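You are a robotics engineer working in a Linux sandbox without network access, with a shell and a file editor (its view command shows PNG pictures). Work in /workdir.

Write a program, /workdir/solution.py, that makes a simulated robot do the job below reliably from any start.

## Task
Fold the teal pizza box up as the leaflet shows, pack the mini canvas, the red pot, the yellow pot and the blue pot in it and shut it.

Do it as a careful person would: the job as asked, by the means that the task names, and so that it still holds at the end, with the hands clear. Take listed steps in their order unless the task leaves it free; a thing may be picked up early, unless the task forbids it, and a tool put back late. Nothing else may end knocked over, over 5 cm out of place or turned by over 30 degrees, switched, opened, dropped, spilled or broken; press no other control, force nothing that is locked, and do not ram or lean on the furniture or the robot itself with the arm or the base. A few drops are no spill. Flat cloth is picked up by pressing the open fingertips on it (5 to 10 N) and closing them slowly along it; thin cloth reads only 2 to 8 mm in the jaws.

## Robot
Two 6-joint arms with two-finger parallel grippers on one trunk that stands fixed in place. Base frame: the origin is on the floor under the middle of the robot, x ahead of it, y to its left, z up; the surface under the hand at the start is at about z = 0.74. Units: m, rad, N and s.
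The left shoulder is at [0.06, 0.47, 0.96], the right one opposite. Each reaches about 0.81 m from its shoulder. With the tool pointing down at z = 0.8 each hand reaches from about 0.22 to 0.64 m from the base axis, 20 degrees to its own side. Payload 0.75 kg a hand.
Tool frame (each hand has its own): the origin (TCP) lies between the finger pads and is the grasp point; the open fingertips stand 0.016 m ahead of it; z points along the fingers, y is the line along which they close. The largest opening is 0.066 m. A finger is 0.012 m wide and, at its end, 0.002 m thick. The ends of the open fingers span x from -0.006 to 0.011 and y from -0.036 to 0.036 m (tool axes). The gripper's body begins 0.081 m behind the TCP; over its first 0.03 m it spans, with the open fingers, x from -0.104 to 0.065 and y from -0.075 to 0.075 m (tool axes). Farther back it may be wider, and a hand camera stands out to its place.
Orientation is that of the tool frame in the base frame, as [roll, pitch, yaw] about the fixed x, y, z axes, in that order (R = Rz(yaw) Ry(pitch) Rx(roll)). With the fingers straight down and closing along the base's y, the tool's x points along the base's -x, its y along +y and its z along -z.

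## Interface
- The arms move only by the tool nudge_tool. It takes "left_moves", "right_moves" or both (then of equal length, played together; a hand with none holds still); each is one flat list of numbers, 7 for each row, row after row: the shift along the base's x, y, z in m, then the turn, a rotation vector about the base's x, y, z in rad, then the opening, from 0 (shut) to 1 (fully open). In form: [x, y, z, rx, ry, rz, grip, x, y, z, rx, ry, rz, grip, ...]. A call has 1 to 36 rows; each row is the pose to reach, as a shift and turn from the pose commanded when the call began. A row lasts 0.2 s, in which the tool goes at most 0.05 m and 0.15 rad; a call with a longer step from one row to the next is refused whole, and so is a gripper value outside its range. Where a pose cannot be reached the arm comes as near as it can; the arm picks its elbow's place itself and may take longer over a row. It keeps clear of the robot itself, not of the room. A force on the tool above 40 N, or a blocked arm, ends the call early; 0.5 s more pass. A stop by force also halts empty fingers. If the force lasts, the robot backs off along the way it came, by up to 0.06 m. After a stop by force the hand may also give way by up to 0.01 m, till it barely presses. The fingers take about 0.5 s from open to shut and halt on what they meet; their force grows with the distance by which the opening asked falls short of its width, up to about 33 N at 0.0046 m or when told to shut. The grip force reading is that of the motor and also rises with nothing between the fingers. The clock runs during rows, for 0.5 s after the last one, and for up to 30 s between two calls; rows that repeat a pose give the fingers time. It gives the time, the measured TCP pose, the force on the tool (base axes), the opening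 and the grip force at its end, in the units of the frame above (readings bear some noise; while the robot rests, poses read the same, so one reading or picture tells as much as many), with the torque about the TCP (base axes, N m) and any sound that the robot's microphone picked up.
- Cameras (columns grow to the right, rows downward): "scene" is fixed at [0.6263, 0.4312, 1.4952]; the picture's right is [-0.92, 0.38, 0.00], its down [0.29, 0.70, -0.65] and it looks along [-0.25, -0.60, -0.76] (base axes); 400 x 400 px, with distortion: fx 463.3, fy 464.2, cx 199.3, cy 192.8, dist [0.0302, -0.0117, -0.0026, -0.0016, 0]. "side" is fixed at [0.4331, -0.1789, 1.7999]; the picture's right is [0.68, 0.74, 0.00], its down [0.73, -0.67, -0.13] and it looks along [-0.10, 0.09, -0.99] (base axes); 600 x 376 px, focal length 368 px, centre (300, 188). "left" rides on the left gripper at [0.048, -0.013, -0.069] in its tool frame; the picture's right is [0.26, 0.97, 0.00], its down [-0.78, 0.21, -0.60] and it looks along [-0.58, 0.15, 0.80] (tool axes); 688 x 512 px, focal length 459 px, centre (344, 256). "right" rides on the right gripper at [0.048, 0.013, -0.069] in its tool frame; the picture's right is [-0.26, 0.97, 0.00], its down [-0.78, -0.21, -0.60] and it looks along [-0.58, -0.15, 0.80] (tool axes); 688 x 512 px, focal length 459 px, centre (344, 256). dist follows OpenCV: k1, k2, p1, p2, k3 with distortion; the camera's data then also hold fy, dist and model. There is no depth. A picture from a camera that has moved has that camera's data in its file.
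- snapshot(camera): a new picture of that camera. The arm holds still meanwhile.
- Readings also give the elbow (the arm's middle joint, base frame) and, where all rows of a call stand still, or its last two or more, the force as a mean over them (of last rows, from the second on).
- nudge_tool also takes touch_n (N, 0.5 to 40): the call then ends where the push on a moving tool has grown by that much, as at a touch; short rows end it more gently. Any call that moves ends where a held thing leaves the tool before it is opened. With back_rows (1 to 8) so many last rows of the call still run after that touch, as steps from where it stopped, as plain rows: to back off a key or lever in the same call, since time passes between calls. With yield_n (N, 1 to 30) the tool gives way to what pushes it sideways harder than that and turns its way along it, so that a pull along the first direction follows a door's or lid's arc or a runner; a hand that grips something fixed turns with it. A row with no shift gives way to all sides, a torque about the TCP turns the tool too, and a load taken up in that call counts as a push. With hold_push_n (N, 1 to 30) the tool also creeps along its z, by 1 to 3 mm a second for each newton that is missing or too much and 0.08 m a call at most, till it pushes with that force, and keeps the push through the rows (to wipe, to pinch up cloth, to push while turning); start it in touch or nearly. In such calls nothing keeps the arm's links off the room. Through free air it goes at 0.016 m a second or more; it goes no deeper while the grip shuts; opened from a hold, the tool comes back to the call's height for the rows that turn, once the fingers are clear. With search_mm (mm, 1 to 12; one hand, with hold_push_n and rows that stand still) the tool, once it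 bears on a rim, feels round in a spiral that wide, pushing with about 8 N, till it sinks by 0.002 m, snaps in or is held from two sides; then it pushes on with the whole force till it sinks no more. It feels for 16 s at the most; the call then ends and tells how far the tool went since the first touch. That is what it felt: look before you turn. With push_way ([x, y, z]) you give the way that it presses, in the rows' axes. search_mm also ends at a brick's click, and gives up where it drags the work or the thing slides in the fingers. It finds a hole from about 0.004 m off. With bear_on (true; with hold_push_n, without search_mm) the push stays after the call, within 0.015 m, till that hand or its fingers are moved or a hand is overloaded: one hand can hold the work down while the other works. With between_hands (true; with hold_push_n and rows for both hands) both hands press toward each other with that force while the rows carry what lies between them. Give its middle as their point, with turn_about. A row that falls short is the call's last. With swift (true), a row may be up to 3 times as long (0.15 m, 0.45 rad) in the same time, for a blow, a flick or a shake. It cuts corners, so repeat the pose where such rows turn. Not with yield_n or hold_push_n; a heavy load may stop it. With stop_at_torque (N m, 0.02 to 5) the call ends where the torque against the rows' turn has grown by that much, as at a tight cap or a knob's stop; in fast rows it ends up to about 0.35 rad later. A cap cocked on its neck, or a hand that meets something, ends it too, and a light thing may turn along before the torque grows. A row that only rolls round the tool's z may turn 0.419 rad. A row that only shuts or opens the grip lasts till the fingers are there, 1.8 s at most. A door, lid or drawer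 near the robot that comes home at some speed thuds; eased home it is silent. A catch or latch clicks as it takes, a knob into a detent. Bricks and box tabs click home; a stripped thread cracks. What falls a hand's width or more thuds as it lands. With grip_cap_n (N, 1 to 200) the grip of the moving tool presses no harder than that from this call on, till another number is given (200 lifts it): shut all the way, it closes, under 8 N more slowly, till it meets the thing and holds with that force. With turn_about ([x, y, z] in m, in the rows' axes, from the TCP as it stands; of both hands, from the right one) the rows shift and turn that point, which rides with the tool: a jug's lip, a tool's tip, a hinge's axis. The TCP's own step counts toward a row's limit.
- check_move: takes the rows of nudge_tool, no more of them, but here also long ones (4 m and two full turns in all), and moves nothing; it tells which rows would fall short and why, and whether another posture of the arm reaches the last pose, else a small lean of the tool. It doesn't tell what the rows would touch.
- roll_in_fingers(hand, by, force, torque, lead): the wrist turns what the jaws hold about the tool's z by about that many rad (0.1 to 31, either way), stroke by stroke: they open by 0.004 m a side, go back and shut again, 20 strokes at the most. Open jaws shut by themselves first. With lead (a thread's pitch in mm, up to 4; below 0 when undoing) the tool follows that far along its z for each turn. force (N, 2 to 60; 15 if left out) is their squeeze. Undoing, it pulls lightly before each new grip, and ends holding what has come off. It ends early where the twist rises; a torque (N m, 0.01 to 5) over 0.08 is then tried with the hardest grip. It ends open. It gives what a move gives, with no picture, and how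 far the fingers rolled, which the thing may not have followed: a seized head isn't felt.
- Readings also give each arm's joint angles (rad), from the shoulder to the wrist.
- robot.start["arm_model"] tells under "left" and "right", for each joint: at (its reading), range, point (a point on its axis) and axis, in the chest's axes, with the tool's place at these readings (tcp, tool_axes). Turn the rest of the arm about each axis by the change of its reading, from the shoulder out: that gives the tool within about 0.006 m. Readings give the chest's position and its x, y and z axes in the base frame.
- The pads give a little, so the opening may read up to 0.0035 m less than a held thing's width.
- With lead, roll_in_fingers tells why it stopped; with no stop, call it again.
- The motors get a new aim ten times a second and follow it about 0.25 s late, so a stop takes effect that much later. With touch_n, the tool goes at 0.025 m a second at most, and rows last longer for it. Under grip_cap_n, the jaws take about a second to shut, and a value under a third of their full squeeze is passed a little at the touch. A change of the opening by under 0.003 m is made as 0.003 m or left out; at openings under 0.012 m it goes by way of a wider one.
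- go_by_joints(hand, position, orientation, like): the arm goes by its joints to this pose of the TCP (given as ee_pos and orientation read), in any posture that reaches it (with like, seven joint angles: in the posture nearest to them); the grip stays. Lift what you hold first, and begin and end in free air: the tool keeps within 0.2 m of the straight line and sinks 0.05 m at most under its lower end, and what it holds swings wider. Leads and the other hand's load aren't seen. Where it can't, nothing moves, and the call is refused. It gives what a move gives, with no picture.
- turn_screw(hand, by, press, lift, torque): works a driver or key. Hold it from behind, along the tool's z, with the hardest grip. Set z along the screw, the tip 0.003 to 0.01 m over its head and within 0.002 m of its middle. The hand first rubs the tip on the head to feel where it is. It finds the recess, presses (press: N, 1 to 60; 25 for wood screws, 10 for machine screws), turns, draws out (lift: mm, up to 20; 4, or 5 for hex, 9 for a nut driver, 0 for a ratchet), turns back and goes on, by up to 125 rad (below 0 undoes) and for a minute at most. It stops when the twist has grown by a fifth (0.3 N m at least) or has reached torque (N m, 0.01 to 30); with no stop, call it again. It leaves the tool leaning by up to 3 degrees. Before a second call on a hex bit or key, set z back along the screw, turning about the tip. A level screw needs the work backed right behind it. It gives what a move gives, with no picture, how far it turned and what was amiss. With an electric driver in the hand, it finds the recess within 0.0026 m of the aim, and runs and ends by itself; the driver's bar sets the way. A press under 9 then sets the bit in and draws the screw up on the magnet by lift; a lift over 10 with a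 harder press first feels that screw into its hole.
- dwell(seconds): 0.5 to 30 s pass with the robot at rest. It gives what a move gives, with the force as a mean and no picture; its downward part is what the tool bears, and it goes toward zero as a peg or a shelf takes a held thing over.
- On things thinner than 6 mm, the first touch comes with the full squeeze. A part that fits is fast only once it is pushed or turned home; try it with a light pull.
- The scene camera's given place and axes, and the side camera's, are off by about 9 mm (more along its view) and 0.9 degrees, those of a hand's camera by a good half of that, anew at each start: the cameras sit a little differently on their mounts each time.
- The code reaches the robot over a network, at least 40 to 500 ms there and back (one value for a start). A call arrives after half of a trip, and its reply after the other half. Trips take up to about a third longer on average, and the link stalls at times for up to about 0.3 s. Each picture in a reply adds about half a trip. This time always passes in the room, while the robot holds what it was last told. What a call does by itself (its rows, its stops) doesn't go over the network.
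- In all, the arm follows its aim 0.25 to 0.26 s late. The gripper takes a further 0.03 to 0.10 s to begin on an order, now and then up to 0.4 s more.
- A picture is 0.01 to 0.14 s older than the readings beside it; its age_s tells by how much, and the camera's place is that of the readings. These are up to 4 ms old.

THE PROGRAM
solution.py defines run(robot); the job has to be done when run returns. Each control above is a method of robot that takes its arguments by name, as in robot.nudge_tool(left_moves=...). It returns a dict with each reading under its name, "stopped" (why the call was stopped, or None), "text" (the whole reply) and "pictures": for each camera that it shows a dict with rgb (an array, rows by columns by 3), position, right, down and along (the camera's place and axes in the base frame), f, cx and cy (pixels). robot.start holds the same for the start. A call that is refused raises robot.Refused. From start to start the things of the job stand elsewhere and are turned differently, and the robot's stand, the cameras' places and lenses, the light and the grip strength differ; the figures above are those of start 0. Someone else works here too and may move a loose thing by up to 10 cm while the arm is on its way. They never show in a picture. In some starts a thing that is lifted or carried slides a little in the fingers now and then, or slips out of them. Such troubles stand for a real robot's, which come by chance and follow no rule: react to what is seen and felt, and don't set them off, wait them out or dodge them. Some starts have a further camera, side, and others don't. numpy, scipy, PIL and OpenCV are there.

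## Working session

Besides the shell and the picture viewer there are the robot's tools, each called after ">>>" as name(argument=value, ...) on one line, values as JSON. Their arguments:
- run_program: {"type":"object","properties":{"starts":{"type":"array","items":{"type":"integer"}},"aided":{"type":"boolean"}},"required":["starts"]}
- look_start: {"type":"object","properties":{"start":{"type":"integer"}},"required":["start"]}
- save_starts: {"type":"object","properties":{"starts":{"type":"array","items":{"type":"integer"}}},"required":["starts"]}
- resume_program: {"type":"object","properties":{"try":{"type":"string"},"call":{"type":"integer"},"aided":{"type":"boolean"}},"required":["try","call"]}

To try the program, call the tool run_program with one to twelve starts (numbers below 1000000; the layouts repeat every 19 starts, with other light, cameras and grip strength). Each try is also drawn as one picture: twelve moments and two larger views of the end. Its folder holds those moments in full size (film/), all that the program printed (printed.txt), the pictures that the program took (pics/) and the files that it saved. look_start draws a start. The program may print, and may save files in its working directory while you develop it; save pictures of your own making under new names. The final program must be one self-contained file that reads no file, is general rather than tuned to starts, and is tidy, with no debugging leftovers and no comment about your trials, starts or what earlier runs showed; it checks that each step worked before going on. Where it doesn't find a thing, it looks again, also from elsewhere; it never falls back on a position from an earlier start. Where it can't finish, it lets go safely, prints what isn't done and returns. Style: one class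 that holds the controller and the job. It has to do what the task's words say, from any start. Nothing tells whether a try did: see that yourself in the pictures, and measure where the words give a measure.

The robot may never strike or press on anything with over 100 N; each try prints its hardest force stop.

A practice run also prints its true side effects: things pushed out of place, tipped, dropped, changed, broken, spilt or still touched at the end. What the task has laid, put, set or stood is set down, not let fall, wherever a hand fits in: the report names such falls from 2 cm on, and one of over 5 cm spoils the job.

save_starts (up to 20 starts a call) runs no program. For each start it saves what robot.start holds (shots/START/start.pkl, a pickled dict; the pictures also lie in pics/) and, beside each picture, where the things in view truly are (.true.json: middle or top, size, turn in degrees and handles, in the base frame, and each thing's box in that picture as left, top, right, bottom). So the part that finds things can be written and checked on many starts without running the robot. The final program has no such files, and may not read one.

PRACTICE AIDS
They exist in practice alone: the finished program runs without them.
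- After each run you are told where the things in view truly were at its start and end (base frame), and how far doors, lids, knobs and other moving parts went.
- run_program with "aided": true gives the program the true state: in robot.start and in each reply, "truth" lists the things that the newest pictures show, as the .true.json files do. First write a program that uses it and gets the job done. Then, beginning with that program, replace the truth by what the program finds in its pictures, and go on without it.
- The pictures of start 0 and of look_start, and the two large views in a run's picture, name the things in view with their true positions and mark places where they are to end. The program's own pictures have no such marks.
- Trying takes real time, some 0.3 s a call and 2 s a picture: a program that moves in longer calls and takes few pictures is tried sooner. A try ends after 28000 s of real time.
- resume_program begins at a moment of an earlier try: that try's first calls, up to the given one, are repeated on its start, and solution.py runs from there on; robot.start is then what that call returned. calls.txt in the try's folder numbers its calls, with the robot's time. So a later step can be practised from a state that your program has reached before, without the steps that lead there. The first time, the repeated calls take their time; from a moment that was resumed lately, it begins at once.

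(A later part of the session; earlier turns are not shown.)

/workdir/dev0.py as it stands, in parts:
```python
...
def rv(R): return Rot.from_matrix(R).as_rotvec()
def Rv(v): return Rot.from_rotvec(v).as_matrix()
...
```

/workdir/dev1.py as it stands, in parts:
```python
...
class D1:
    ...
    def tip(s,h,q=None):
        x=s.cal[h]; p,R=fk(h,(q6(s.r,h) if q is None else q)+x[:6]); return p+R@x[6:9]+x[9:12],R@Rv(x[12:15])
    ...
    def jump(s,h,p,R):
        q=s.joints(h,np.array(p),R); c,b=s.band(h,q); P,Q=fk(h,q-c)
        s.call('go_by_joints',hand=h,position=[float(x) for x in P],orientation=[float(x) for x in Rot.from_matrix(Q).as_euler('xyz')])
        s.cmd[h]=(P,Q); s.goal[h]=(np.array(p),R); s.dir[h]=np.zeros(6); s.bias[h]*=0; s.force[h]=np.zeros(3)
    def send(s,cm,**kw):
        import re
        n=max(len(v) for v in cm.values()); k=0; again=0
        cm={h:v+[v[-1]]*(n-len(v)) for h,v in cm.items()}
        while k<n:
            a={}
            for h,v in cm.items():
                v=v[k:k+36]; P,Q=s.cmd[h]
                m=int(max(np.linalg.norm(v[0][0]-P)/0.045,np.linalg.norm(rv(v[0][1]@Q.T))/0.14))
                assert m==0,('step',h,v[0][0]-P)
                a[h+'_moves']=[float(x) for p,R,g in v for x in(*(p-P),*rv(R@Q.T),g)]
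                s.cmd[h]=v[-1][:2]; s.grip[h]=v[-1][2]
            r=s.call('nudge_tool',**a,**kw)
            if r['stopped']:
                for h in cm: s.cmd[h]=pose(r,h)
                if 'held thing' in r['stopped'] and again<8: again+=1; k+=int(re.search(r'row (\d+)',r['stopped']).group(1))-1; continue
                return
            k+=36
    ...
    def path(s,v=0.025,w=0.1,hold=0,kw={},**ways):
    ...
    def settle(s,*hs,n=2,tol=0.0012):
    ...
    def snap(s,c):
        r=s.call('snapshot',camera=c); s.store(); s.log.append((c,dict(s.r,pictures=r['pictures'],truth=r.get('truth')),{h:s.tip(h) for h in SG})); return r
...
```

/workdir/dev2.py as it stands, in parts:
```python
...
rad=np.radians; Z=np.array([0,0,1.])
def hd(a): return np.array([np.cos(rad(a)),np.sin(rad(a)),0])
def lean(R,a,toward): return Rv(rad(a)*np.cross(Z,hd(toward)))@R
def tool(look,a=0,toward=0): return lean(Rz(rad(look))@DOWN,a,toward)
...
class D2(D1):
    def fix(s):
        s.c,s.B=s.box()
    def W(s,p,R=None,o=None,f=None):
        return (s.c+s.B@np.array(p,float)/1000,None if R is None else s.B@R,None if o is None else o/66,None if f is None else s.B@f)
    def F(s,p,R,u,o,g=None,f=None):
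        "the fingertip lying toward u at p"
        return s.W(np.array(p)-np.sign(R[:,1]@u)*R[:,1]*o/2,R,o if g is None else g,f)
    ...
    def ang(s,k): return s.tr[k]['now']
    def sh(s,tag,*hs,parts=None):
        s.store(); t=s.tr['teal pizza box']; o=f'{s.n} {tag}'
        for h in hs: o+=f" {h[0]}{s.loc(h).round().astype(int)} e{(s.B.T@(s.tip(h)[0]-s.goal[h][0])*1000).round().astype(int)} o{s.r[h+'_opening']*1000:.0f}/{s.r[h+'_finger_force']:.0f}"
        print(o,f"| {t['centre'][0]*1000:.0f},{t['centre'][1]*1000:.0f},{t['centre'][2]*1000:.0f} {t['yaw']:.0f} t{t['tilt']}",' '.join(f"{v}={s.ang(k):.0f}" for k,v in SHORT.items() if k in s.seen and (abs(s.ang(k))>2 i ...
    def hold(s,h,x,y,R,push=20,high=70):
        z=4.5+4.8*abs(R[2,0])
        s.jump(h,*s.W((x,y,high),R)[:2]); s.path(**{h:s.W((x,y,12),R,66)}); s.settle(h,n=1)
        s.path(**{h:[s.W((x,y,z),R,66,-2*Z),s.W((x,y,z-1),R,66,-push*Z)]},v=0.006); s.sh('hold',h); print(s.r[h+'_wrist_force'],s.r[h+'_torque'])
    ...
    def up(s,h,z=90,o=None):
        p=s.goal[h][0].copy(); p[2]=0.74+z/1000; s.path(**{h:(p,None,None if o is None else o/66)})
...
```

>>> run_program(starts=[17], aided=true)

```text
start 17: the program crashed; ended at 30 s after 30 calls; force stops 0; side effects: kit box is still touched; picture: runs/022_start17/film.png
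truly, at the start (base frame, m): teal pizza box middle [0.408, -0.032, 0.741], turned 177.0 degrees; mini canvas middle [0.551, 0.341, 0.749], turned -136.0 degrees; teal pizza box inside top [0.408, -0.034, 0.743], turned 177.0 degrees; red pot middle [0.433, 0.311, 0.75], turned -96.0 degrees; yellow pot middle [0.379, 0.222, 0.75], turned -60.0 degrees; blue pot middle [0.285, 0.218, 0.75], turned -122.0 degrees; teal pizza box right side middle [0.296, -0.026, 0.741], turned to 0.0 degrees (shut 90.0, open 0.0); teal pizza box right back ear middle [0.289, -0.142, 0.741], turned to 0.0 degrees (shut 90.0, open 0.0); teal pizza box right front ear middle [0.303, 0.091, 0.741], turned to -0.0 degrees (shut 90.0, open 0.0); teal pizza box back wall middle [0.401, -0.15, 0.741], turned to -0.0 degrees (shut 90.0, open 0.0); teal pizza box front wall middle [0.415, 0.085, 0.741], turned to -0.0 degrees (shut 90.0, open 0.0); teal pizza box wall top middle [0.416, 0.113, 0.741], turned to -0.0 degrees (shut 90.0, open 0.0); teal pizza box inner wall middle [0.418, 0.142, 0.741], turned to 0.0 degrees (shut 90.0, open 0.0); teal pizza box right lid wing middle [0.292, -0.259, 0.741], turned to 0.0 degrees (shut 90.0, open 0.0); teal pizza box left side middle [0.52, -0.039, 0.741], turned to 0.0 degrees (shut 90.0, open 0.0); teal pizza box lid middle [0.394, -0.261, 0.741], turned to 0.0 degrees (shut 90.0, open 0.0)
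truly, at the end (base frame, m): teal pizza box middle [0.406, -0.035, 0.741], turned 177.0 degrees; mini canvas middle [0.551, 0.341, 0.749], turned -136.0 degrees; teal pizza box inside top [0.406, -0.037, 0.743], turned 177.0 degrees; red pot middle [0.433, 0.311, 0.75], turned -96.0 degrees; yellow pot middle [0.379, 0.222, 0.75], turned -60.0 degrees; blue pot middle [0.285, 0.218, 0.75], turned -122.0 degrees; teal pizza box left side middle [0.518, -0.041, 0.742], turned to 0.1 degrees (shut 90.0, open 0.0); teal pizza box left back ear middle [0.512, -0.158, 0.742], turned to 0.1 degrees (shut 90.0, open 0.0); teal pizza box back wall middle [0.4, -0.152, 0.742], turned to 0.1 degrees (shut 90.0, open 0.0); teal pizza box left front ear middle [0.525, 0.076, 0.742], turned to 0.0 degrees (shut 90.0, open 0.0); teal pizza box left lid wing middle [0.496, -0.273, 0.742], turned to 0.0 degrees (shut 90.0, open 0.0); teal pizza box front wall middle [0.413, 0.082, 0.742], turned to 0.0 degrees (shut 90.0, open 0.0); teal pizza box lid middle [0.394, -0.264, 0.742], turned to -0.1 degrees (shut 90.0, open 0.0); teal pizza box right side middle [0.294, -0.029, 0.742], turned to 0.1 degrees (shut 90.0, open 0.0); teal pizza box right back ear middle [0.288, -0.146, 0.742], turned to 0.1 degrees (shut 90.0, open 0.0); teal pizza box inner wall middle [0.416, 0.139, 0.742], turned to -0.0 degrees (shut 90.0, open 0.0)
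truly, parts that move: teal pizza box right side turns from 90 (shut) to 0 (open) degrees: 0 at the start, 0 to 0.1 on the way, 0.1 at the end; teal pizza box right back ear turns from 90 (shut) to 0 (open) degrees: 0 at the start, 0 to 0.1 on the way, 0.1 at the end; teal pizza box right front ear turns from 90 (shut) to 0 (open) degrees: -0 at the start, -0 to -0 on the way, -0 at the end; teal pizza box back wall turns from 90 (shut) to 0 (open) degrees: -0 at the start, -0 to 0.1 on the way, 0.1 at the end; teal pizza box front wall turns from 90 (shut) to 0 (open) degrees: -0 at the start, -0 to -0 on the way, 0 at the end; teal pizza box wall top turns from 90 (shut) to 0 (open) degrees: -0 at the start, -0 to -0 on the way, 0 at the end; teal pizza box inner wall turns from 90 (shut) to 0 (open) degrees: 0 at the start, 0 to 0 on the way, -0 at the end; teal pizza box right lid wing turns from 90 (shut) to 0 (open) degrees: 0 at the start, 0 to 0 on the way, 0 at the end
right 0 -90 T0 [-0.09  0.1  -0.18]
  2 roll   1.7 u   0.5 z  5.9 Fu   3.5 Fz  26.6 T  0.91
  0 roll  -0.2 u   0.9 z  5.1 Fu  -4.4 Fz  14.5 T  0.39
 -1 roll  -0.8 u   1.5 z  3.4 Fu  -4.0 Fz  12.6 T  0.35
 -2 roll  -1.8 u   0.9 z  3.3 Fu  -4.3 Fz  11.2 T  0.26
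 -3 roll  -2.6 u   1.3 z  3.4 Fu  -6.9 Fz  11.0 T  0.06
 -4 roll  -3.1 u   1.1 z  3.5 Fu  -6.7 Fz  12.5 T -0.57
 -5 roll  -3.7 u   1.1 z  3.7 Fu  -5.4 Fz  13.4 T -0.61
 -6 roll  -4.7 u   1.9 z  4.4 Fu  -5.5 Fz  14.1 T -0.54
 -8 roll  -6.3 u   1.4 z  5.2 Fu  -6.2 Fz  15.7 T -0.66
 -6 roll  -4.7 u   1.6 z  4.9 Fu   4.3 Fz  24.7 T -0.73
 -5 roll  -3.7 u   1.1 z  3.4 Fu   4.0 Fz  23.9 T -0.71
 -4 roll  -3.0 u   1.0 z  3.7 Fu   1.2 Fz  22.7 T -0.67
 -3 roll  -2.5 u   0.8 z  2.7 Fu   3.9 Fz  22.7 T  0.80
 -2 roll  -1.9 u   0.9 z  3.3 Fu   4.9 Fz  22.5 T  0.76
 -1 roll  -0.6 u   0.7 z  4.1 Fu   5.8 Fz  24.2 T  0.81
  0 roll  -0.1 u   0.7 z  4.1 Fu   5.9 Fz  23.6 T  0.84
  2 roll   1.8 u   0.0 z  5.7 Fu   7.6 Fz  26.0 T  0.87
right 180 -90 T0 [-0.05  0.14  0.03]
  2 roll   1.3 u  -0.7 z  3.6 Fu  11.9 Fz  23.4 T  1.08
  0 roll  -0.6 u  -1.2 z  2.5 Fu  -9.2 Fz  21.7 T  0.67
 -1 roll  -1.6 u  -0.9 z  1.8 Fu  -8.9 Fz  20.9 T  0.64
 -2 roll  -1.9 u  -1.3 z  1.8 Fu  -6.8 Fz  19.2 T  0.56
Traceback (most recent call last):
  File "solution.py", line 19, in run
    sweep(d,'right',180,86.5,51.3,-50,-90); d.fix()
    ~~~~~^^^^^^^^^^^^^^^^^^^^^^^^^^^^^^^^^
  File "solution.py", line 11, in sweep
    d.path(**{h:P(3,r,-20*Z)}); p,R=d.tip(h); y=d.B.T@R[:,1]; y*=np.sign(y@u)
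    ~~~~~~^^^^^^^^^^^^^^^^^^^^
  File "/workdir/dev1.py", line 70, in path
    q=s.joints(h,p0+(p-p0)*i/n,Rv(r*i/n)@R0); d=np.clip(s.dir[h]+(q-q0)/0.001,-1,1)
  File "/workdir/dev1.py", line 30, in joints
    q=q-x[:6]; assert (q>LO).all() and (q<HI).all(),('limit',h,p,q)
                      ^^^^^^^^^^^^^^^^^^^^^^^^^^^^^
AssertionError: ('limit', 'right', array([ 0.513 , -0.0907,  0.743 ]), array([ 0.703 ,  1.2339,  0.485 ,  0.0136,  1.4406, -0.8005]))
```

```bash
cd /workdir
cat > dev3.py <<'E'
from dev2 import *
class D3(D2):
    def drag(s,h,x,y,yaw):
        s.fix(); R=tool(-90)
        s.hold(h,0,40,R,15)
        c0,B0=s.c,s.B; s.c=np.array([x,y,.74]); s.B=Rz(rad(yaw))
        s.path(**{h:s.W((0,40,3.5),R,66,-15*Z)},v=0.01); s.path(**{h:s.W((0,40,8),R,66)}); s.up(h); s.sh('dragged',h); s.fix()
    def ratchet(s,h,out,hinge,L,along,look,name,tops=(50,42,42),a0=8,F=20,cap=8,tilt=0,jump=True):
        u=hd(out); t=np.cross(Z,u); R0=lean(tool(look),tilt,out+90); a=hinge-a0; o=min(66,L+a0+6)
        P=lambda r,o,g=None,f=F,z=4.5: s.F(u*a+t*along+Z*z,lean(R0,r,out+180),-u,o,g,-f*Z)
        T=lambda: (s.B.T@s.r[h+'_torque'])@t
        r=-1.5
        if jump: s.jump(h,*P(r,o,z=70)[:2])
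        s.path(**{h:P(r,o,f=0,z=12)}); s.settle(h)
        s.path(**{h:[P(r,o,f=2,z=5),P(r,o)]},v=0.006); s.sh('press',h)
        while T()<0 and r<4: r+=1.5; s.path(**{h:P(r,o)})
        while T()>-0.15 and r>-9: r-=0.7; s.path(**{h:P(r,o)}); print(f'{r:.1f}:{T():.2f}',end=' ')
        r+=1.0; s.path(**{h:P(r,o)}); print(f'{r:.1f}:{T():.2f}')
        r0=r; th=0
        for top in tops:
            ed=lambda th: np.array([a0+L*np.cos(rad(th)),L*np.sin(rad(th))])
            w=ed(th)[0]
            s.path(**{h:P(r0,w,w-3)},kw=dict(grip_cap_n=cap),hold=2)
            s.path(**{h:P(r0,w,0)},hold=2); s.sh('grip',h)
            for r in np.linspace(0,top,5)[1:]:
                w=s.r[h+'_opening']*1000+1
                s.path(**{h:[P(x,w,0) for x in np.linspace(r-top/4,r,3)[1:]]},w=0.06); s.sh(f'roll{r:.0f}',h)
            w=s.r[h+'_opening']*1000+1; th=0.57*(s.ang(name)-10)
            if w<14: break
            s.path(**{h:[P(top,x) for x in np.linspace(w,66,4)]+[P(x,66) for x in np.linspace(top,r0+1,6)]}); s.sh('back',h)
        s.path(**{h:[P(x,w,0) for x in np.linspace(top,0,6)]})
        s.path(**{h:[P(0,w,0,f=0,z=7),P(0,40,f=0,z=9)]},kw=dict(grip_cap_n=200)); s.up(h); s.sh('done',h)
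E
cat > solution.py <<'E'
import sys; sys.path.insert(0,'/workdir')
from dev3 import *
def run(robot):
    d=D3(robot); d.fix()
    d.jump('left',np.array([.35,.3,.95]),tool(0))
    d.drag('right',.39,-.07,180)
    d.ratchet('right',0,86.5,51.3,30,-90,'right side'); d.fix()
    d.snap('scene')
    d.ratchet('right',180,86.5,51.3,-50,-90,'left side'); d.fix()
    d.snap('scene')
E
```

```text
(no output)
```

>>> run_program(starts=[17], aided=true)

```text
start 17: the program crashed; ended at 44 s after 23 calls; force stops 1, the hardest at 40 N; side effects: kit box is still touched; picture: runs/023_start17/film.png
truly, at the start (base frame, m): teal pizza box middle [0.408, -0.032, 0.741], turned 177.0 degrees; mini canvas middle [0.551, 0.341, 0.749], turned -136.0 degrees; teal pizza box inside top [0.408, -0.034, 0.743], turned 177.0 degrees; red pot middle [0.433, 0.311, 0.75], turned -96.0 degrees; yellow pot middle [0.379, 0.222, 0.75], turned -60.0 degrees; blue pot middle [0.285, 0.218, 0.75], turned -122.0 degrees; teal pizza box right side middle [0.296, -0.026, 0.741], turned to 0.0 degrees (shut 90.0, open 0.0); teal pizza box right back ear middle [0.289, -0.142, 0.741], turned to 0.0 degrees (shut 90.0, open 0.0); teal pizza box right front ear middle [0.303, 0.091, 0.741], turned to -0.0 degrees (shut 90.0, open 0.0); teal pizza box back wall middle [0.401, -0.15, 0.741], turned to -0.0 degrees (shut 90.0, open 0.0); teal pizza box front wall middle [0.415, 0.085, 0.741], turned to -0.0 degrees (shut 90.0, open 0.0); teal pizza box wall top middle [0.416, 0.113, 0.741], turned to -0.0 degrees (shut 90.0, open 0.0); teal pizza box inner wall middle [0.418, 0.142, 0.741], turned to 0.0 degrees (shut 90.0, open 0.0); teal pizza box right lid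 wing middle [0.292, -0.259, 0.741], turned to 0.0 degrees (shut 90.0, open 0.0); teal pizza box left side middle [0.52, -0.039, 0.741], turned to 0.0 degrees (shut 90.0, open 0.0); teal pizza box lid middle [0.394, -0.261, 0.741], turned to 0.0 degrees (shut 90.0, open 0.0)
truly, at the end (base frame, m): teal pizza box middle [0.385, -0.069, 0.741], turned 178.0 degrees; mini canvas middle [0.551, 0.341, 0.749], turned -136.0 degrees; teal pizza box inside top [0.385, -0.071, 0.743], turned 178.0 degrees; red pot middle [0.433, 0.311, 0.75], turned -96.0 degrees; yellow pot middle [0.379, 0.222, 0.75], turned -60.0 degrees; blue pot middle [0.285, 0.218, 0.75], turned -122.0 degrees; teal pizza box right side middle [0.273, -0.065, 0.742], turned to 0.4 degrees (shut 90.0, open 0.0); teal pizza box right back ear middle [0.269, -0.182, 0.742], turned to 0.4 degrees (shut 90.0, open 0.0); teal pizza box back wall middle [0.38, -0.187, 0.741], turned to 0.0 degrees (shut 90.0, open 0.0); teal pizza box right front ear middle [0.278, 0.052, 0.742], turned to 0.2 degrees (shut 90.0, open 0.0); teal pizza box front wall middle [0.39, 0.048, 0.742], turned to 0.3 degrees (shut 90.0, open 0.0); teal pizza box wall top middle [0.391, 0.077, 0.742], turned to -0.0 degrees (shut 90.0, open 0.0); teal pizza box left side middle [0.497, -0.074, 0.742], turned to 0.2 degrees (shut 90.0, open 0.0); teal pizza box left back ear middle [0.492, -0.191, 0.742], turned to 0.2 degrees (shut 90.0, open 0.0); teal pizza box inner wall middle [0.392, 0.105, 0.742], turned to -0.0 degrees (shut 90.0, open 0.0); teal pizza box right lid wing middle [0.274, -0.298, 0.742], turned to 0.0 degrees (shut 90.0, open 0.0)
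truly, parts that move: teal pizza box right side turns from 90 (shut) to 0 (open) degrees: 0 at the start, 0 to 0.4 on the way, 0.4 at the end; teal pizza box right back ear turns from 90 (shut) to 0 (open) degrees: 0 at the start, 0 to 0.4 on the way, 0.4 at the end; teal pizza box right front ear turns from 90 (shut) to 0 (open) degrees: -0 at the start, -0 to 0.2 on the way, 0.2 at the end; teal pizza box back wall turns from 90 (shut) to 0 (open) degrees: -0 at the start, -0 to 0.1 on the way, 0 at the end; teal pizza box front wall turns from 90 (shut) to 0 (open) degrees: -0 at the start, -0 to 0.3 on the way, 0.3 at the end; teal pizza box wall top turns from 90 (shut) to 0 (open) degrees: -0 at the start, -0 to -0 on the way, -0 at the end; teal pizza box inner wall turns from 90 (shut) to 0 (open) degrees: 0 at the start, 0 to 0 on the way, -0 at the end; teal pizza box right lid wing turns from 90 (shut) to 0 (open) degrees: 0 at the start, 0 to 0 on the way, 0 at the end
5 hold r[-1 39  4] e[-1 -1  0] o65/0 | 408,-32,741 177 t0 
[0.2, 0.7, 19.0] [-0.32, -0.34, -0.08]
8 dragged r[-3 47 89] e[-1  2 -1] o66/0 | 390,-65,741 177 t0 
13 press r[111  28   4] e[ 0 -2  0] o66/0 | 390,-65,741 177 t0 
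-2.2:0.39 -2.9:-0.07 -3.6:-0.57 -2.6:0.76
19 grip r[107  28   3] e[ 0 -1  0] o58/8 | 389,-66,741 177 t0 
20 roll12 r[96 28  8] e[-9  1 -3] o36/0 | 387,-67,741 177 t0 
21 roll25 r[83 28  7] e[-8  3 -5] o10/0 | 385,-68,742 178 t0 
22 roll38 r[77 28  5] e[ 1  5 -3] o0/24 | 382,-70,741 178 t0 
!! stopped in row 3 (right hand): the force on the tool passed its limit at 40 N (the readings are from after the stop); the commanded pose is now the measured one []
23 roll50 r[79 29  5] e[5 5 0] o0/0 | 385,-69,741 178 t0 
Traceback (most recent call last):
  File "solution.py", line 7, in run
    d.ratchet('right',0,86.5,51.3,30,-90,'right side'); d.fix()
    ~~~~~~~~~^^^^^^^^^^^^^^^^^^^^^^^^^^^^^^^^^^^^^^^^^
  File "/workdir/dev3.py", line 31, in ratchet
    s.path(**{h:[P(x,w,0) for x in np.linspace(top,0,6)]})
    ~~~~~~^^^^^^^^^^^^^^^^^^^^^^^^^^^^^^^^^^^^^^^^^^^^^^^^
  File "/workdir/dev1.py", line 74, in path
    s.send({h:x+[x[-1]]*hold for h,x in cm.items()},**kw)
    ~~~~~~^^^^^^^^^^^^^^^^^^^^^^^^^^^^^^^^^^^^^^^^^^^^^^^
  File "/workdir/dev1.py", line 48, in send
    assert m==0,('step',h,v[0][0]-P)
           ^^^^
AssertionError: ('step', 'right', array([ 0.0258, -0.0245, -0.0343]))
```

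```bash
cd /workdir; for r in 012 013 014 015 020; do echo == $r; cut -c1-220 runs/$r*/printed.txt | head -32; done; ls runs/015*; ls runs/015*/pics
```

```text
== 012
  5 pre        l tip[ -0.5 -69.6   9.5] err[-0.2  0.  -0.5] o66 r tip[  1.7 342.6  32.8] err[-0.6 -0.4 -0.6] o66 | [0.408, -0.032, 0.741] 177.0 0 {'lid flap': 0.0, 'lid': 0.0, 'back wall': None}
  6 down       l tip[ -2.9 -68.8   4. ] err[-2.7  1.8  8. ] o66 r tip[  2.1 343.2  24.8] err[-0.2  1.1  9.5] o63 | [0.408, -0.033, 0.741] 177.0 0 {'lid flap': -0.0, 'lid': -0.0, 'back wall': None}
  8 y-60       l tip[ -3.2 -68.1   4.3] err[-6.3 -2.7  8.3] o66 r tip[ -2.5 338.9  25.3] err[-8.1  1.7  9.9] o64 | [0.411, -0.038, 0.741] 177.0 0 {'lid flap': -0.0, 'lid': -0.0, 'back wall': None}
  9 y-50       l tip[ -4.8 -62.8   4.7] err[-9.  -6.4  8.7] o66 r tip[ -3.7 338.4  25.2] err[-10.3   2.1   9.9] o64 | [0.412, -0.039, 0.741] 177.0 0 {'lid flap': 0.0, 'lid': -0.0, 'back wall': None}
 10 y-40       l tip[ -7.8 -54.    4.8] err[-12.1  -7.6   8.8] o66 r tip[ -4.5 338.5  25.4] err[-11.2   2.3  10.1] o64 | [0.412, -0.039, 0.741] 177.0 0 {'lid flap': 0.0, 'lid': -0.0, 'back wall': None}
 11 y-30       l tip[ -8.7 -45.3   5.2] err[-14.1  -9.    9.2] o66 r tip[ -3.5 338.6  25.4] err[-11.2   2.3  10.1] o64 | [0.413, -0.039, 0.741] 177.0 0 {'lid flap': 0.0, 'lid': -0.0, 'back wall': None}
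 13 lift       l tip[ -8.3 -44.9   5. ] err[-12.7  -6.5   9. ] o66 r tip[  6.2 336.7  37.6] err[-0.5  2.4 -0.7] o66 | [0.412, -0.041, 0.741] 177.0 0 {'lid flap': 0.0, 'lid': -0.0, 'back wall': None}
 15 back       l tip[ -5.2 -51.4   4.7] err[0.6 9.3 8.7] o66 r tip[  5.7 385.6  44.1] err[ 0.9 -0.2  0.8] o66 | [0.404, -0.023, 0.741] 178.0 0 {'lid flap': 0.0, 'lid': 0.0, 'back wall': -0.0}
 16 up         l tip[ -6.8 -60.4  14. ] err[ 0.  -0.7 -1. ] o66 r tip[  3.6 387.   44.8] err[-0.1  0.2  1.5] o66 | [0.403, -0.022, 0.741] 178.0 0 {'lid flap': 0.0, 'lid': -0.0, 'back wall': 0.0}
 18 pre        l tip[ -7.5 -60.3  10.4] err[-0.7 -0.6  0.4] o66 r tip[  3.5 358.1  38.8] err[ 0.4 -0.5  0.8] o66 | [0.403, -0.022, 0.741] 178.0 0 {'lid flap': 0.0, 'lid': -0.0, 'back wall': None}
 19 down       l tip[ -9.8 -57.    4.3] err[-2.9  2.7  8.3] o66 r tip[  2.6 358.9  29.5] err[-0.4  0.3  9.5] o63 | [0.403, -0.022, 0.741] 178.0 0 {'lid flap': 0.0, 'lid': -0.0, 'back wall': 0.0}
 21 y-60       l tip[ -9.7 -56.8   4.1] err[-6.2 -2.2  8.1] o66 r tip[  5.7 354.4  29.3] err[-0.5  0.7  9.3] o63 | [0.406, -0.027, 0.741] 178.0 0 {'lid flap': 0.0, 'lid': -0.0, 'back wall': None}
 22 y-50       l tip[-10.5 -55.5   4.7] err[-8.6 -2.9  8.7] o66 r tip[  7.  346.5  29.3] err[-0.5  0.7  9.3] o63 | [0.407, -0.035, 0.741] 178.0 0 {'lid flap': 0.0, 'lid': -0.0, 'back wall': None}
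 23 y-40       l tip[-10.9 -51.2   4.7] err[-10.3  -6.6   8.7] o66 r tip[  2.8 345.1  29.6] err[-5.7  1.2  9.7] o64 | [0.408, -0.037, 0.741] 178.0 0 {'lid flap': 0.0, 'lid': -0.0, 'back wall': None}
 24 y-30       l tip[-13.6 -43.9   4.3] err[-13.3  -8.4   8.3] o66 r tip[  1.7 344.2  29.9] err[-6.9  1.4  9.9] o64 | [0.408, -0.038, 0.741] 178.0 0 {'lid flap': 0.0, 'lid': -0.0, 'back wall': 0.0}
 26 lift       l tip[-12.7 -43.1   4.1] err[-12.4  -6.5   8.1] o66 r tip[  8.6 342.4  43.1] err[-0.   0.6  0.1] o66 | [0.408, -0.039, 0.741] 178.0 0 {'lid flap': 0.0, 'lid': -0.0, 'back wall': None}
 28 back       l tip[-10.3 -49.6   5.4] err[0.5 9.1 9.4] o66 r tip[  8.7 392.9  49. ] err[ 1.  -0.6  1. ] o66 | [0.4, -0.021, 0.741] 179.0 0 {'lid flap': 0.0, 'lid': 0.0, 'back wall': 0.0}
 29 up         l tip[-10.5 -58.   13. ] err[ 0.4 -1.3 -2. ] o66 r tip[  7.8 395.3  49.6] err[ 0.1 -0.2  1.6] o66 | [0.4, -0.019, 0.742] 179.0 0 {'lid flap': 0.0, 'lid': 0.0, 'back wall': -0.0}
== 013
6 pre in [82.5 10. ] out [145.3   5.6] o63.0 F0.1 ang 0.0 [ 0.408 -0.032]
7 press in [82.4  5.7] out [145.7   1.3] o63.4 F1.0 ang 0.0 [ 0.408 -0.032]
8 cap in [97.4  4.6] out [137.    1.8] o39.7 F11.1 ang 0.1 [ 0.408 -0.029]
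9 r-2 in [98.5  5.2] out [137.2   3.7] o38.7 F11.1 ang 1.5 [ 0.411 -0.028]
10 open in [87.5  4.5] out [147.    2.5] o59.5 F0.0 ang 1.1 [ 0.415 -0.028]
== 014
!! stopped in row 6 (right hand): the force on the tool passed its limit at 40 N (the readings are from after the stop); the commanded pose is now the measured one []
6 press in [76.5  4.5] out [142.2   1.6] o65.8 F0.1 ang 0.1 [ 0.409 -0.032] [-0.3, 0.3, 1.0]
7 cap in [83.9  4.6] out [136.9   2.4] o53.1 F1.4 ang 0.7 [ 0.41  -0.032] [-1.6, -0.2, 1.5]
8 r0 in [87.4  5.2] out [140.2   5. ] o52.8 F0.0 ang 1.0 [ 0.41  -0.032] [-6.1, -10.5, 2.1]
9 open in [81.  29.2] out [146.8  29.3] o65.8 F0.1 ang 1.0 [ 0.41  -0.032] [3.7, 7.4, -4.6]
== 015
9 press in [77.2  4.9] out [142.8   2.1] o65.6 F0.1 ang 0.1 [ 0.41 -0.03] [-9.1, -15.2, 22.2]
10 cap in [76.7  5.2] out [136.1   2.3] o59.4 F11.3 ang 0.1 [ 0.409 -0.029] [-6.4, -9.9, 19.8]
11 r0 in [77.5  4.7] out [136.9   3.8] o59.4 F11.2 ang 2.4 [ 0.41  -0.028] [-8.6, -12.3, 18.5]
12 r2 in [77.7  4.7] out [136.9   5.7] o59.2 F10.5 ang 4.6 [ 0.41  -0.028] [-9.6, -13.9, 18.4]
13 r5 in [77.3  5.1] out [136.1   9.3] o59.0 F10.4 ang 8.3 [ 0.41  -0.028] [-8.1, -11.9, 16.6]
14 r8 in [77.2  4.4] out [135.7  11.7] o58.9 F9.8 ang 11.8 [ 0.41  -0.028] [-8.3, -12.4, 17.3]
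15 r11 in [76.9  5.3] out [134.6  15.8] o58.6 F11.8 ang 15.5 [ 0.41  -0.028] [-8.4, -11.4, 17.6]
16 r14 in [76.5  5. ] out [133.2  18.1] o58.2 F10.8 ang 18.8 [ 0.41  -0.028] [-7.9, -11.8, 16.4]
17 r17 in [80.3  5.5] out [132.7  21. ] o54.7 F8.5 ang 21.8 [ 0.41  -0.027] [-5.1, -6.3, 14.6]
18 r20 in [86.   5.3] out [132.3  21.7] o49.1 F6.7 ang 22.6 [ 0.41  -0.027] [-8.1, -10.3, 13.8]
19 r24 in [87.   4.7] out [131.4  24. ] o48.5 F10.0 ang 26.3 [ 0.41  -0.027] [-8.5, -9.6, 12.3]
20 r28 in [85.7  4.7] out [128.5  27.2] o48.3 F9.8 ang 30.5 [ 0.41  -0.027] [-8.0, -10.0, 14.8]
21 r32 in [86.5  5.1] out [127.5  30.6] o48.3 F9.6 ang 34.6 [ 0.41  -0.027] [-9.1, -9.5, 13.9]
22 r36 in [85.6  5.4] out [124.7  33.6] o48.2 F9.8 ang 38.5 [ 0.41  -0.027] [-8.8, -10.5, 13.5]
23 r40 in [86.1  5.1] out [123.2  35.9] o48.2 F9.2 ang 42.4 [ 0.41  -0.027] [-11.1, -8.9, 12.9]
25 open in [82.1 13.2] out [132.4  55.8] o65.9 F0.0 ang 16.1 [ 0.413 -0.028] [12.4, 13.7, -6.0]
== 020
4 hold l[ -1 -54   6] e[-3  5 13] o66/0 | 410,-36,741 177 t0 
9 press r[110  67   4] e[-2 -2 15] o66/0 | 411,-37,741 177 t0 
10 cap r[117  65   3] e[ 5 -3 14] o54/5 | 411,-38,741 177 t0 
11 roll r[104  63  20] e[ 1 -5 10] o47/0 | 411,-38,741 177 t0 
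14 open r[114  67  19] e[ 3 -1 -1] o66/0 | 411,-38,741 177 t0 
15 pre r[116  70   4] e[ 1  0 -2] o66/0 | 412,-38,741 177 t0 
16 th22 r[103  69  24] e[ 0 -1  0] o66/0 | 412,-38,741 177 t0 
17 th43 r[92 71 40] e[-1  0  0] o66/0 | 412,-38,741 177 t0 
18 th65 r[79 70 52] e[1 0 1] o66/0 | 412,-38,741 177 t0 
19 th87 r[59 70 57] e[1 0 1] o66/0 | 412,-38,741 177 t0 
20 th108 r[38 70 54] e[0 0 1] o66/0 | 412,-38,741 177 t0 
21 th130 r[21 70 45] e[1 0 1] o66/0 | 412,-38,741 177 t0 
23 rest r[86 70 89] e[-1  0 -1] o66/0 | 412,-38,741 177 t0 
28 press r[-111   71    2] e[-1  1 13] o66/0 | 413,-38,741 177 t0 
29 cap r[-112   71    3] e[-6 -1 14] o52/2 | 415,-38,741 178 t0 
Traceback (most recent call last):
  File "solution.py", line 7, in run
    d.fix(); d.pinch('right',out,86.5,51.3,along,90)
             ~~~~~~~^^^^^^^^^^^^^^^^^^^^^^^^^^^^^^^^
  File "/workdir/dev2.py", line 35, in pinch
    s.path(**{h:[P(a+2,-10,r,w,w-7 if r<10 else w-14) for r in np.linspace(2,top,9)]},w=0.06); s.sh('roll',h)
    ~~~~~~^^^^^^^^^^^^^^^^^^^^^^^^^^^^^^^^^^^^^^^^^^^^^^^^^^^^^^^^^^^^^^^^^^^^^^^^^^^^^^^^^^^
  File "/workdir/dev1.py", line 68, in path
    q=s.joints(h,p0+(p-p0)*i/n,Rv(r*i/n)@R0); d=np.clip(s.dir[h]+(q-q0)/0.001,-1,1)
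  File "/workdir/dev1.py", line 29, in joints
    q=q-x[:6]; assert (q>LO).all() and (q<HI).all(),('limit',h,p,q)
                      ^^^^^^^^^^^^^^^^^^^^^^^^^^^^^
AssertionError: ('limit', 'right', array([ 0.5138, -0.1134,  0.7457]), array([ 0.8332,  0.8233,  1.4456, -0.8054,  0.6067,  3.0647]))
calls.txt
film
film.png
log.pkl
pics
printed.txt
solution.py
states.pkl
030_right.json
030_right.png
```

```bash
cd /workdir; python3 - <<'E'
import re
s=open('dev1.py').read()
s=s.replace("""                assert m==0,('step',h,v[0][0]-P)
""","")
s=s.replace("""            a={}
            for h,v in cm.items():
                v=v[k:k+36]; P,Q=s.cmd[h]
                m=int(max(np.linalg.norm(v[0][0]-P)/0.045,np.linalg.norm(rv(v[0][1]@Q.T))/0.14))
""","""            a={}
            m=max(int(max(np.linalg.norm(v[k][0]-s.cmd[h][0])/0.02,np.linalg.norm(rv(v[k][1]@s.cmd[h][1].T))/0.14)*(np.linalg.norm(v[k][0]-s.cmd[h][0])>0.045 or np.linalg.norm(rv(v[k][1]@s.cmd[h][1].T))>0.145)) for h,v in cm.items())
            for h,v in cm.items():
                P,Q=s.cmd[h]; v[k:k]=[(P+(v[k][0]-P)*i/(m+1),Rv(rv(v[k][1]@Q.T)*i/(m+1))@Q,v[k][2]) for i in range(1,m+1)]
            n+=m
            for h,v in cm.items():
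                v=v[k:k+36]; P,Q=s.cmd[h]
""")
open('dev1.py','w').write(s)
E
cat > solution.py <<'E'
import sys; sys.path.insert(0,'/workdir')
from dev3 import *
def trial(s,h,out,hinge,L,along,look,name,a0=8,F=20,cap=8,short=7,back=1.0,wrate=.06,inw=0,jump=False):
    s.fix(); u=hd(out); t=np.cross(Z,u); R0=tool(look); a=hinge-a0; o=min(66,L+a0+6)
    P=lambda r,o,g=None,f=F,z=4.5,e=0: s.F(u*a+t*along+Z*z,lean(R0,r,out+180),-u,o,g,-f*Z-e*u)
    T=lambda: (s.B.T@s.r[h+'_torque'])@t
    def st():
        p,R=s.tip(h); y=s.B.T@R[:,1]; y*=np.sign(y@u); w=s.r[h+'_opening']*1000; c=s.loc(h); Fm=s.B.T@s.r[h+'_wrist_force']
        return f"[r{np.degrees(np.arcsin(y[2])):.1f} in{(c-y*w/2)@u:.0f} out{(c+y*w/2)@u:.0f},{(c+y*w/2)[2]:.1f} g{s.r[h+'_finger_force']:.0f} F{Fm@u:.0f},{Fm[2]:.0f} T{T():.1f} A{s.ang(name):.1f}]"
    r=-1.5
    if jump: s.jump(h,*P(r,o,z=70)[:2])
    s.path(**{h:P(r,o,f=0,z=12)}); s.settle(h)
    s.path(**{h:[P(r,o,f=2,z=5),P(r,o)]},v=0.006)
    while T()<0 and r<4: r+=1.5; s.path(**{h:P(r,o)})
    while T()>-0.15 and r>-9: r-=0.7; s.path(**{h:P(r,o)})
    r+=back; s.path(**{h:P(r,o)}); w=L+a0; o_=f'r0 {r:.1f} '
    s.path(**{h:P(r,w,w-short,e=inw)},kw=dict(grip_cap_n=cap),hold=4); o_+=st()
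    for x in (r+2,r+4,r+8):
        s.path(**{h:P(x,w,w-short,e=inw)},w=wrate); o_+=st()
    s.path(**{h:P(0,w,w-short)}); s.path(**{h:P(0,66,f=0,z=12)})
    print(o_)
def run(robot):
    d=D3(robot); d.fix()
    d.jump('left',np.array([.35,.3,.95]),tool(0))
    for i,kw in enumerate([dict(jump=True),dict(cap=12),dict(cap=12,back=1.6),dict(cap=12,back=0.5),dict(cap=12,inw=5),dict(cap=8,inw=5),dict(cap=12,wrate=.015),dict(cap=16,F=28),dict(cap=5)]):
        print(kw); trial(d,'right',0,86.5,51.3,30,-90,'right side',**kw)
E
```

```text
(no output)
```

>>> run_program(starts=[17], aided=true)

```text
start 17: the program ran to its end; ended at 126 s after 113 calls; force stops 0; side effects: none; picture: runs/024_start17/film.png
truly, at the start (base frame, m): teal pizza box middle [0.408, -0.032, 0.741], turned 177.0 degrees; mini canvas middle [0.551, 0.341, 0.749], turned -136.0 degrees; teal pizza box inside top [0.408, -0.034, 0.743], turned 177.0 degrees; red pot middle [0.433, 0.311, 0.75], turned -96.0 degrees; yellow pot middle [0.379, 0.222, 0.75], turned -60.0 degrees; blue pot middle [0.285, 0.218, 0.75], turned -122.0 degrees; teal pizza box right side middle [0.296, -0.026, 0.741], turned to 0.0 degrees (shut 90.0, open 0.0); teal pizza box right back ear middle [0.289, -0.142, 0.741], turned to 0.0 degrees (shut 90.0, open 0.0); teal pizza box right front ear middle [0.303, 0.091, 0.741], turned to -0.0 degrees (shut 90.0, open 0.0); teal pizza box back wall middle [0.401, -0.15, 0.741], turned to -0.0 degrees (shut 90.0, open 0.0); teal pizza box front wall middle [0.415, 0.085, 0.741], turned to -0.0 degrees (shut 90.0, open 0.0); teal pizza box wall top middle [0.416, 0.113, 0.741], turned to -0.0 degrees (shut 90.0, open 0.0); teal pizza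 box inner wall middle [0.418, 0.142, 0.741], turned to 0.0 degrees (shut 90.0, open 0.0); teal pizza box right lid wing middle [0.292, -0.259, 0.741], turned to 0.0 degrees (shut 90.0, open 0.0); teal pizza box left side middle [0.52, -0.039, 0.741], turned to 0.0 degrees (shut 90.0, open 0.0); teal pizza box lid middle [0.394, -0.261, 0.741], turned to 0.0 degrees (shut 90.0, open 0.0)
truly, at the end (base frame, m): teal pizza box middle [0.42, -0.045, 0.741], turned -178.0 degrees; mini canvas middle [0.551, 0.341, 0.749], turned -136.0 degrees; teal pizza box inside top [0.42, -0.047, 0.743], turned -178.0 degrees; red pot middle [0.433, 0.311, 0.75], turned -96.0 degrees; yellow pot middle [0.379, 0.222, 0.75], turned -60.0 degrees; blue pot middle [0.285, 0.218, 0.75], turned -122.0 degrees; teal pizza box right side middle [0.308, -0.049, 0.742], turned to 1.1 degrees (shut 90.0, open 0.0); teal pizza box right back ear middle [0.312, -0.166, 0.742], turned to 0.1 degrees (shut 90.0, open 0.0); teal pizza box right front ear middle [0.304, 0.068, 0.742], turned to -0.0 degrees (shut 90.0, open 0.0); teal pizza box back wall middle [0.424, -0.163, 0.741], turned to 0.0 degrees (shut 90.0, open 0.0); teal pizza box front wall middle [0.416, 0.072, 0.742], turned to 0.2 degrees (shut 90.0, open 0.0); teal pizza box right lid wing middle [0.326, -0.281, 0.742], turned to 0.1 degrees (shut 90.0, open 0.0); teal pizza box wall top middle [0.415, 0.101, 0.742], turned to -0.0 degrees (shut 90.0, open 0.0); teal pizza box left side middle [0.532, -0.042, 0.742], turned to 0.2 degrees (shut 90.0, open 0.0); teal pizza box lid middle [0.428, -0.275, 0.741], turned to -0.0 degrees (shut 90.0, open 0.0); teal pizza box inner wall middle [0.414, 0.129, 0.742], turned to -0.0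 degrees (shut 90.0, open 0.0)
truly, parts that move: teal pizza box right side turns from 90 (shut) to 0 (open) degrees: 0 at the start, 0 to 9.1 on the way, 1.1 at the end; teal pizza box right back ear turns from 90 (shut) to 0 (open) degrees: 0 at the start, 0 to 0.1 on the way, 0.1 at the end; teal pizza box right front ear turns from 90 (shut) to 0 (open) degrees: -0 at the start, -0 to -0 on the way, -0 at the end; teal pizza box back wall turns from 90 (shut) to 0 (open) degrees: -0 at the start, -0 to 0.2 on the way, 0 at the end; teal pizza box front wall turns from 90 (shut) to 0 (open) degrees: -0 at the start, -0 to 0.3 on the way, 0.2 at the end; teal pizza box wall top turns from 90 (shut) to 0 (open) degrees: -0 at the start, -0 to -0 on the way, -0 at the end; teal pizza box inner wall turns from 90 (shut) to 0 (open) degrees: 0 at the start, 0 to 0 on the way, -0 at the end; teal pizza box right lid wing turns from 90 (shut) to 0 (open) degrees: 0 at the start, 0 to 0.1 on the way, 0.1 at the end
{'jump': True}
r0 -2.6 [r-2.3 in77 out136,2.3 g8 F-1,23 T0.5 A0.1][r-0.7 in77 out137,3.7 g7 F4,20 T0.7 A1.9][r1.1 in77 out137,5.9 g7 F5,21 T0.8 A4.1][r4.4 in76 out136,9.1 g7 F5,22 T0.7 A7.7]
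{'cap': 12}
r0 -2.6 [r-2.2 in79 out137,2.6 g11 F3,22 T0.6 A1.2][r-0.5 in79 out137,3.7 g11 F6,22 T0.7 A3.1][r1.4 in79 out137,5.9 g10 F6,22 T0.7 A5.3][r4.6 in79 out136,9.1 g10 F8,22 T0.8 A9.0]
{'cap': 12, 'back': 1.6}
r0 -2.0 [r-1.5 in78 out137,2.6 g11 F4,22 T0.6 A1.2][r-0.3 in78 out136,4.5 g12 F5,22 T0.7 A2.6][r1.5 in78 out136,6.0 g11 F4,20 T0.7 A4.8][r4.9 in78 out135,9.9 g10 F6,21 T0.7 A8.5]
{'cap': 12, 'back': 0.5}
r0 -3.1 [r-2.6 in77 out136,1.5 g10 F4,22 T0.7 A1.2][r-0.7 in78 out136,3.4 g11 F5,21 T0.7 A3.4][r0.7 in77 out136,5.1 g11 F5,21 T0.7 A5.1][r4.2 in77 out135,9.1 g10 F7,22 T0.8 A9.1]
{'cap': 12, 'inw': 5}
r0 -2.6 [r-3.0 in81 out137,1.8 g10 F13,22 T-0.8 A0.3][r-2.6 in83 out137,1.9 g6 F10,19 T0.5 A0.6][r-1.1 in82 out136,3.1 g6 F12,20 T0.5 A2.2][r2.2 in83 out137,6.2 g5 F12,19 T0.5 A5.8]
{'cap': 8, 'inw': 5}
r0 -2.6 [r-2.9 in80 out136,1.6 g5 F14,23 T-0.3 A0.9][r-2.6 in80 out137,1.6 g5 F13,20 T0.5 A1.1][r-1.0 in81 out137,3.1 g8 F12,19 T0.6 A2.9][r2.1 in81 out136,6.3 g8 F14,20 T0.6 A6.4]
{'cap': 12, 'wrate': 0.015}
r0 -2.6 [r-2.0 in79 out137,2.1 g12 F5,22 T0.6 A1.3][r-0.6 in80 out137,3.4 g12 F6,20 T0.7 A2.9][r1.3 in80 out137,5.0 g11 F6,21 T0.7 A4.9][r4.7 in80 out137,8.7 g10 F7,22 T0.8 A8.7]
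{'cap': 16, 'F': 28}
r0 -2.6 [r-1.8 in79 out137,2.3 g15 F2,28 T0.9 A1.5][r-0.4 in80 out137,3.7 g15 F6,27 T0.9 A3.2][r1.2 in80 out137,5.3 g15 F6,29 T0.8 A5.0][r4.7 in79 out136,9.1 g14 F9,27 T0.9 A8.8]
{'cap': 5}
r0 -2.6 [r-2.3 in80 out137,2.1 g6 F5,22 T0.7 A1.2][r-0.7 in79 out137,3.9 g6 F5,22 T0.7 A3.0][r1.2 in80 out137,5.5 g6 F6,22 T0.7 A5.0][r4.7 in80 out136,9.0 g5 F7,22 T0.8 A8.6]
```

```bash
cd /workdir
python3 - <<'E'
s=open('dev3.py').read()
a=s.index("        r0=r; th=0"); 
s=s[:a]+'''        r0=r; th=0; O=lambda: s.r[h+'_opening']*1000
        for top in tops:
            w=a0+L*np.cos(rad(th))+1.4*np.sin(rad(th))
            s.path(**{h:P(r0,w,w-7)},kw=dict(grip_cap_n=cap),hold=3); s.sh('grip',h); r=r0
            for r1 in np.linspace(0,top,5)[1:]:
                w=O()
                s.path(**{h:[P(x,w,w-7) for x in np.linspace(r,r1,3)[1:]]},w=0.06); r=r1; s.sh(f'roll{r:.0f}',h)
            while 8<O()<w-3:
                w=O(); s.path(**{h:P(top,max(w-6,3),max(w-10,0))},hold=1); s.sh('close',h)
            w=O(); th=0.57*(s.ang(name)-10)
            if w<12: break
            s.path(**{h:[P(top,x) for x in np.linspace(w,66,4)]+[P(x,66) for x in np.linspace(top,r0+1,6)]}); s.sh('back',h)
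        s.path(**{h:[P(top,x) for x in np.linspace(w,50,4)]+[P(x,50) for x in np.linspace(top,0,6)]+[P(0,50,f=0,z=9)]})
        s.up(h); s.sh('done',h)
'''
open('dev3.py','w').write(s)
E
cat > solution.py <<'E'
import sys; sys.path.insert(0,'/workdir')
from dev3 import *
def run(robot):
    d=D3(robot); d.fix()
    d.jump('left',np.array([.35,.3,.95]),tool(0))
    d.drag('right',.39,-.07,180)
    d.ratchet('right',0,86.5,51.3,30,-90,'right side',cap=10); d.fix()
    d.snap('scene')
    d.ratchet('right',180,86.5,51.3,-50,-90,'left side',cap=10); d.fix()
    d.snap('scene')
E
```

```text
(no output)
```

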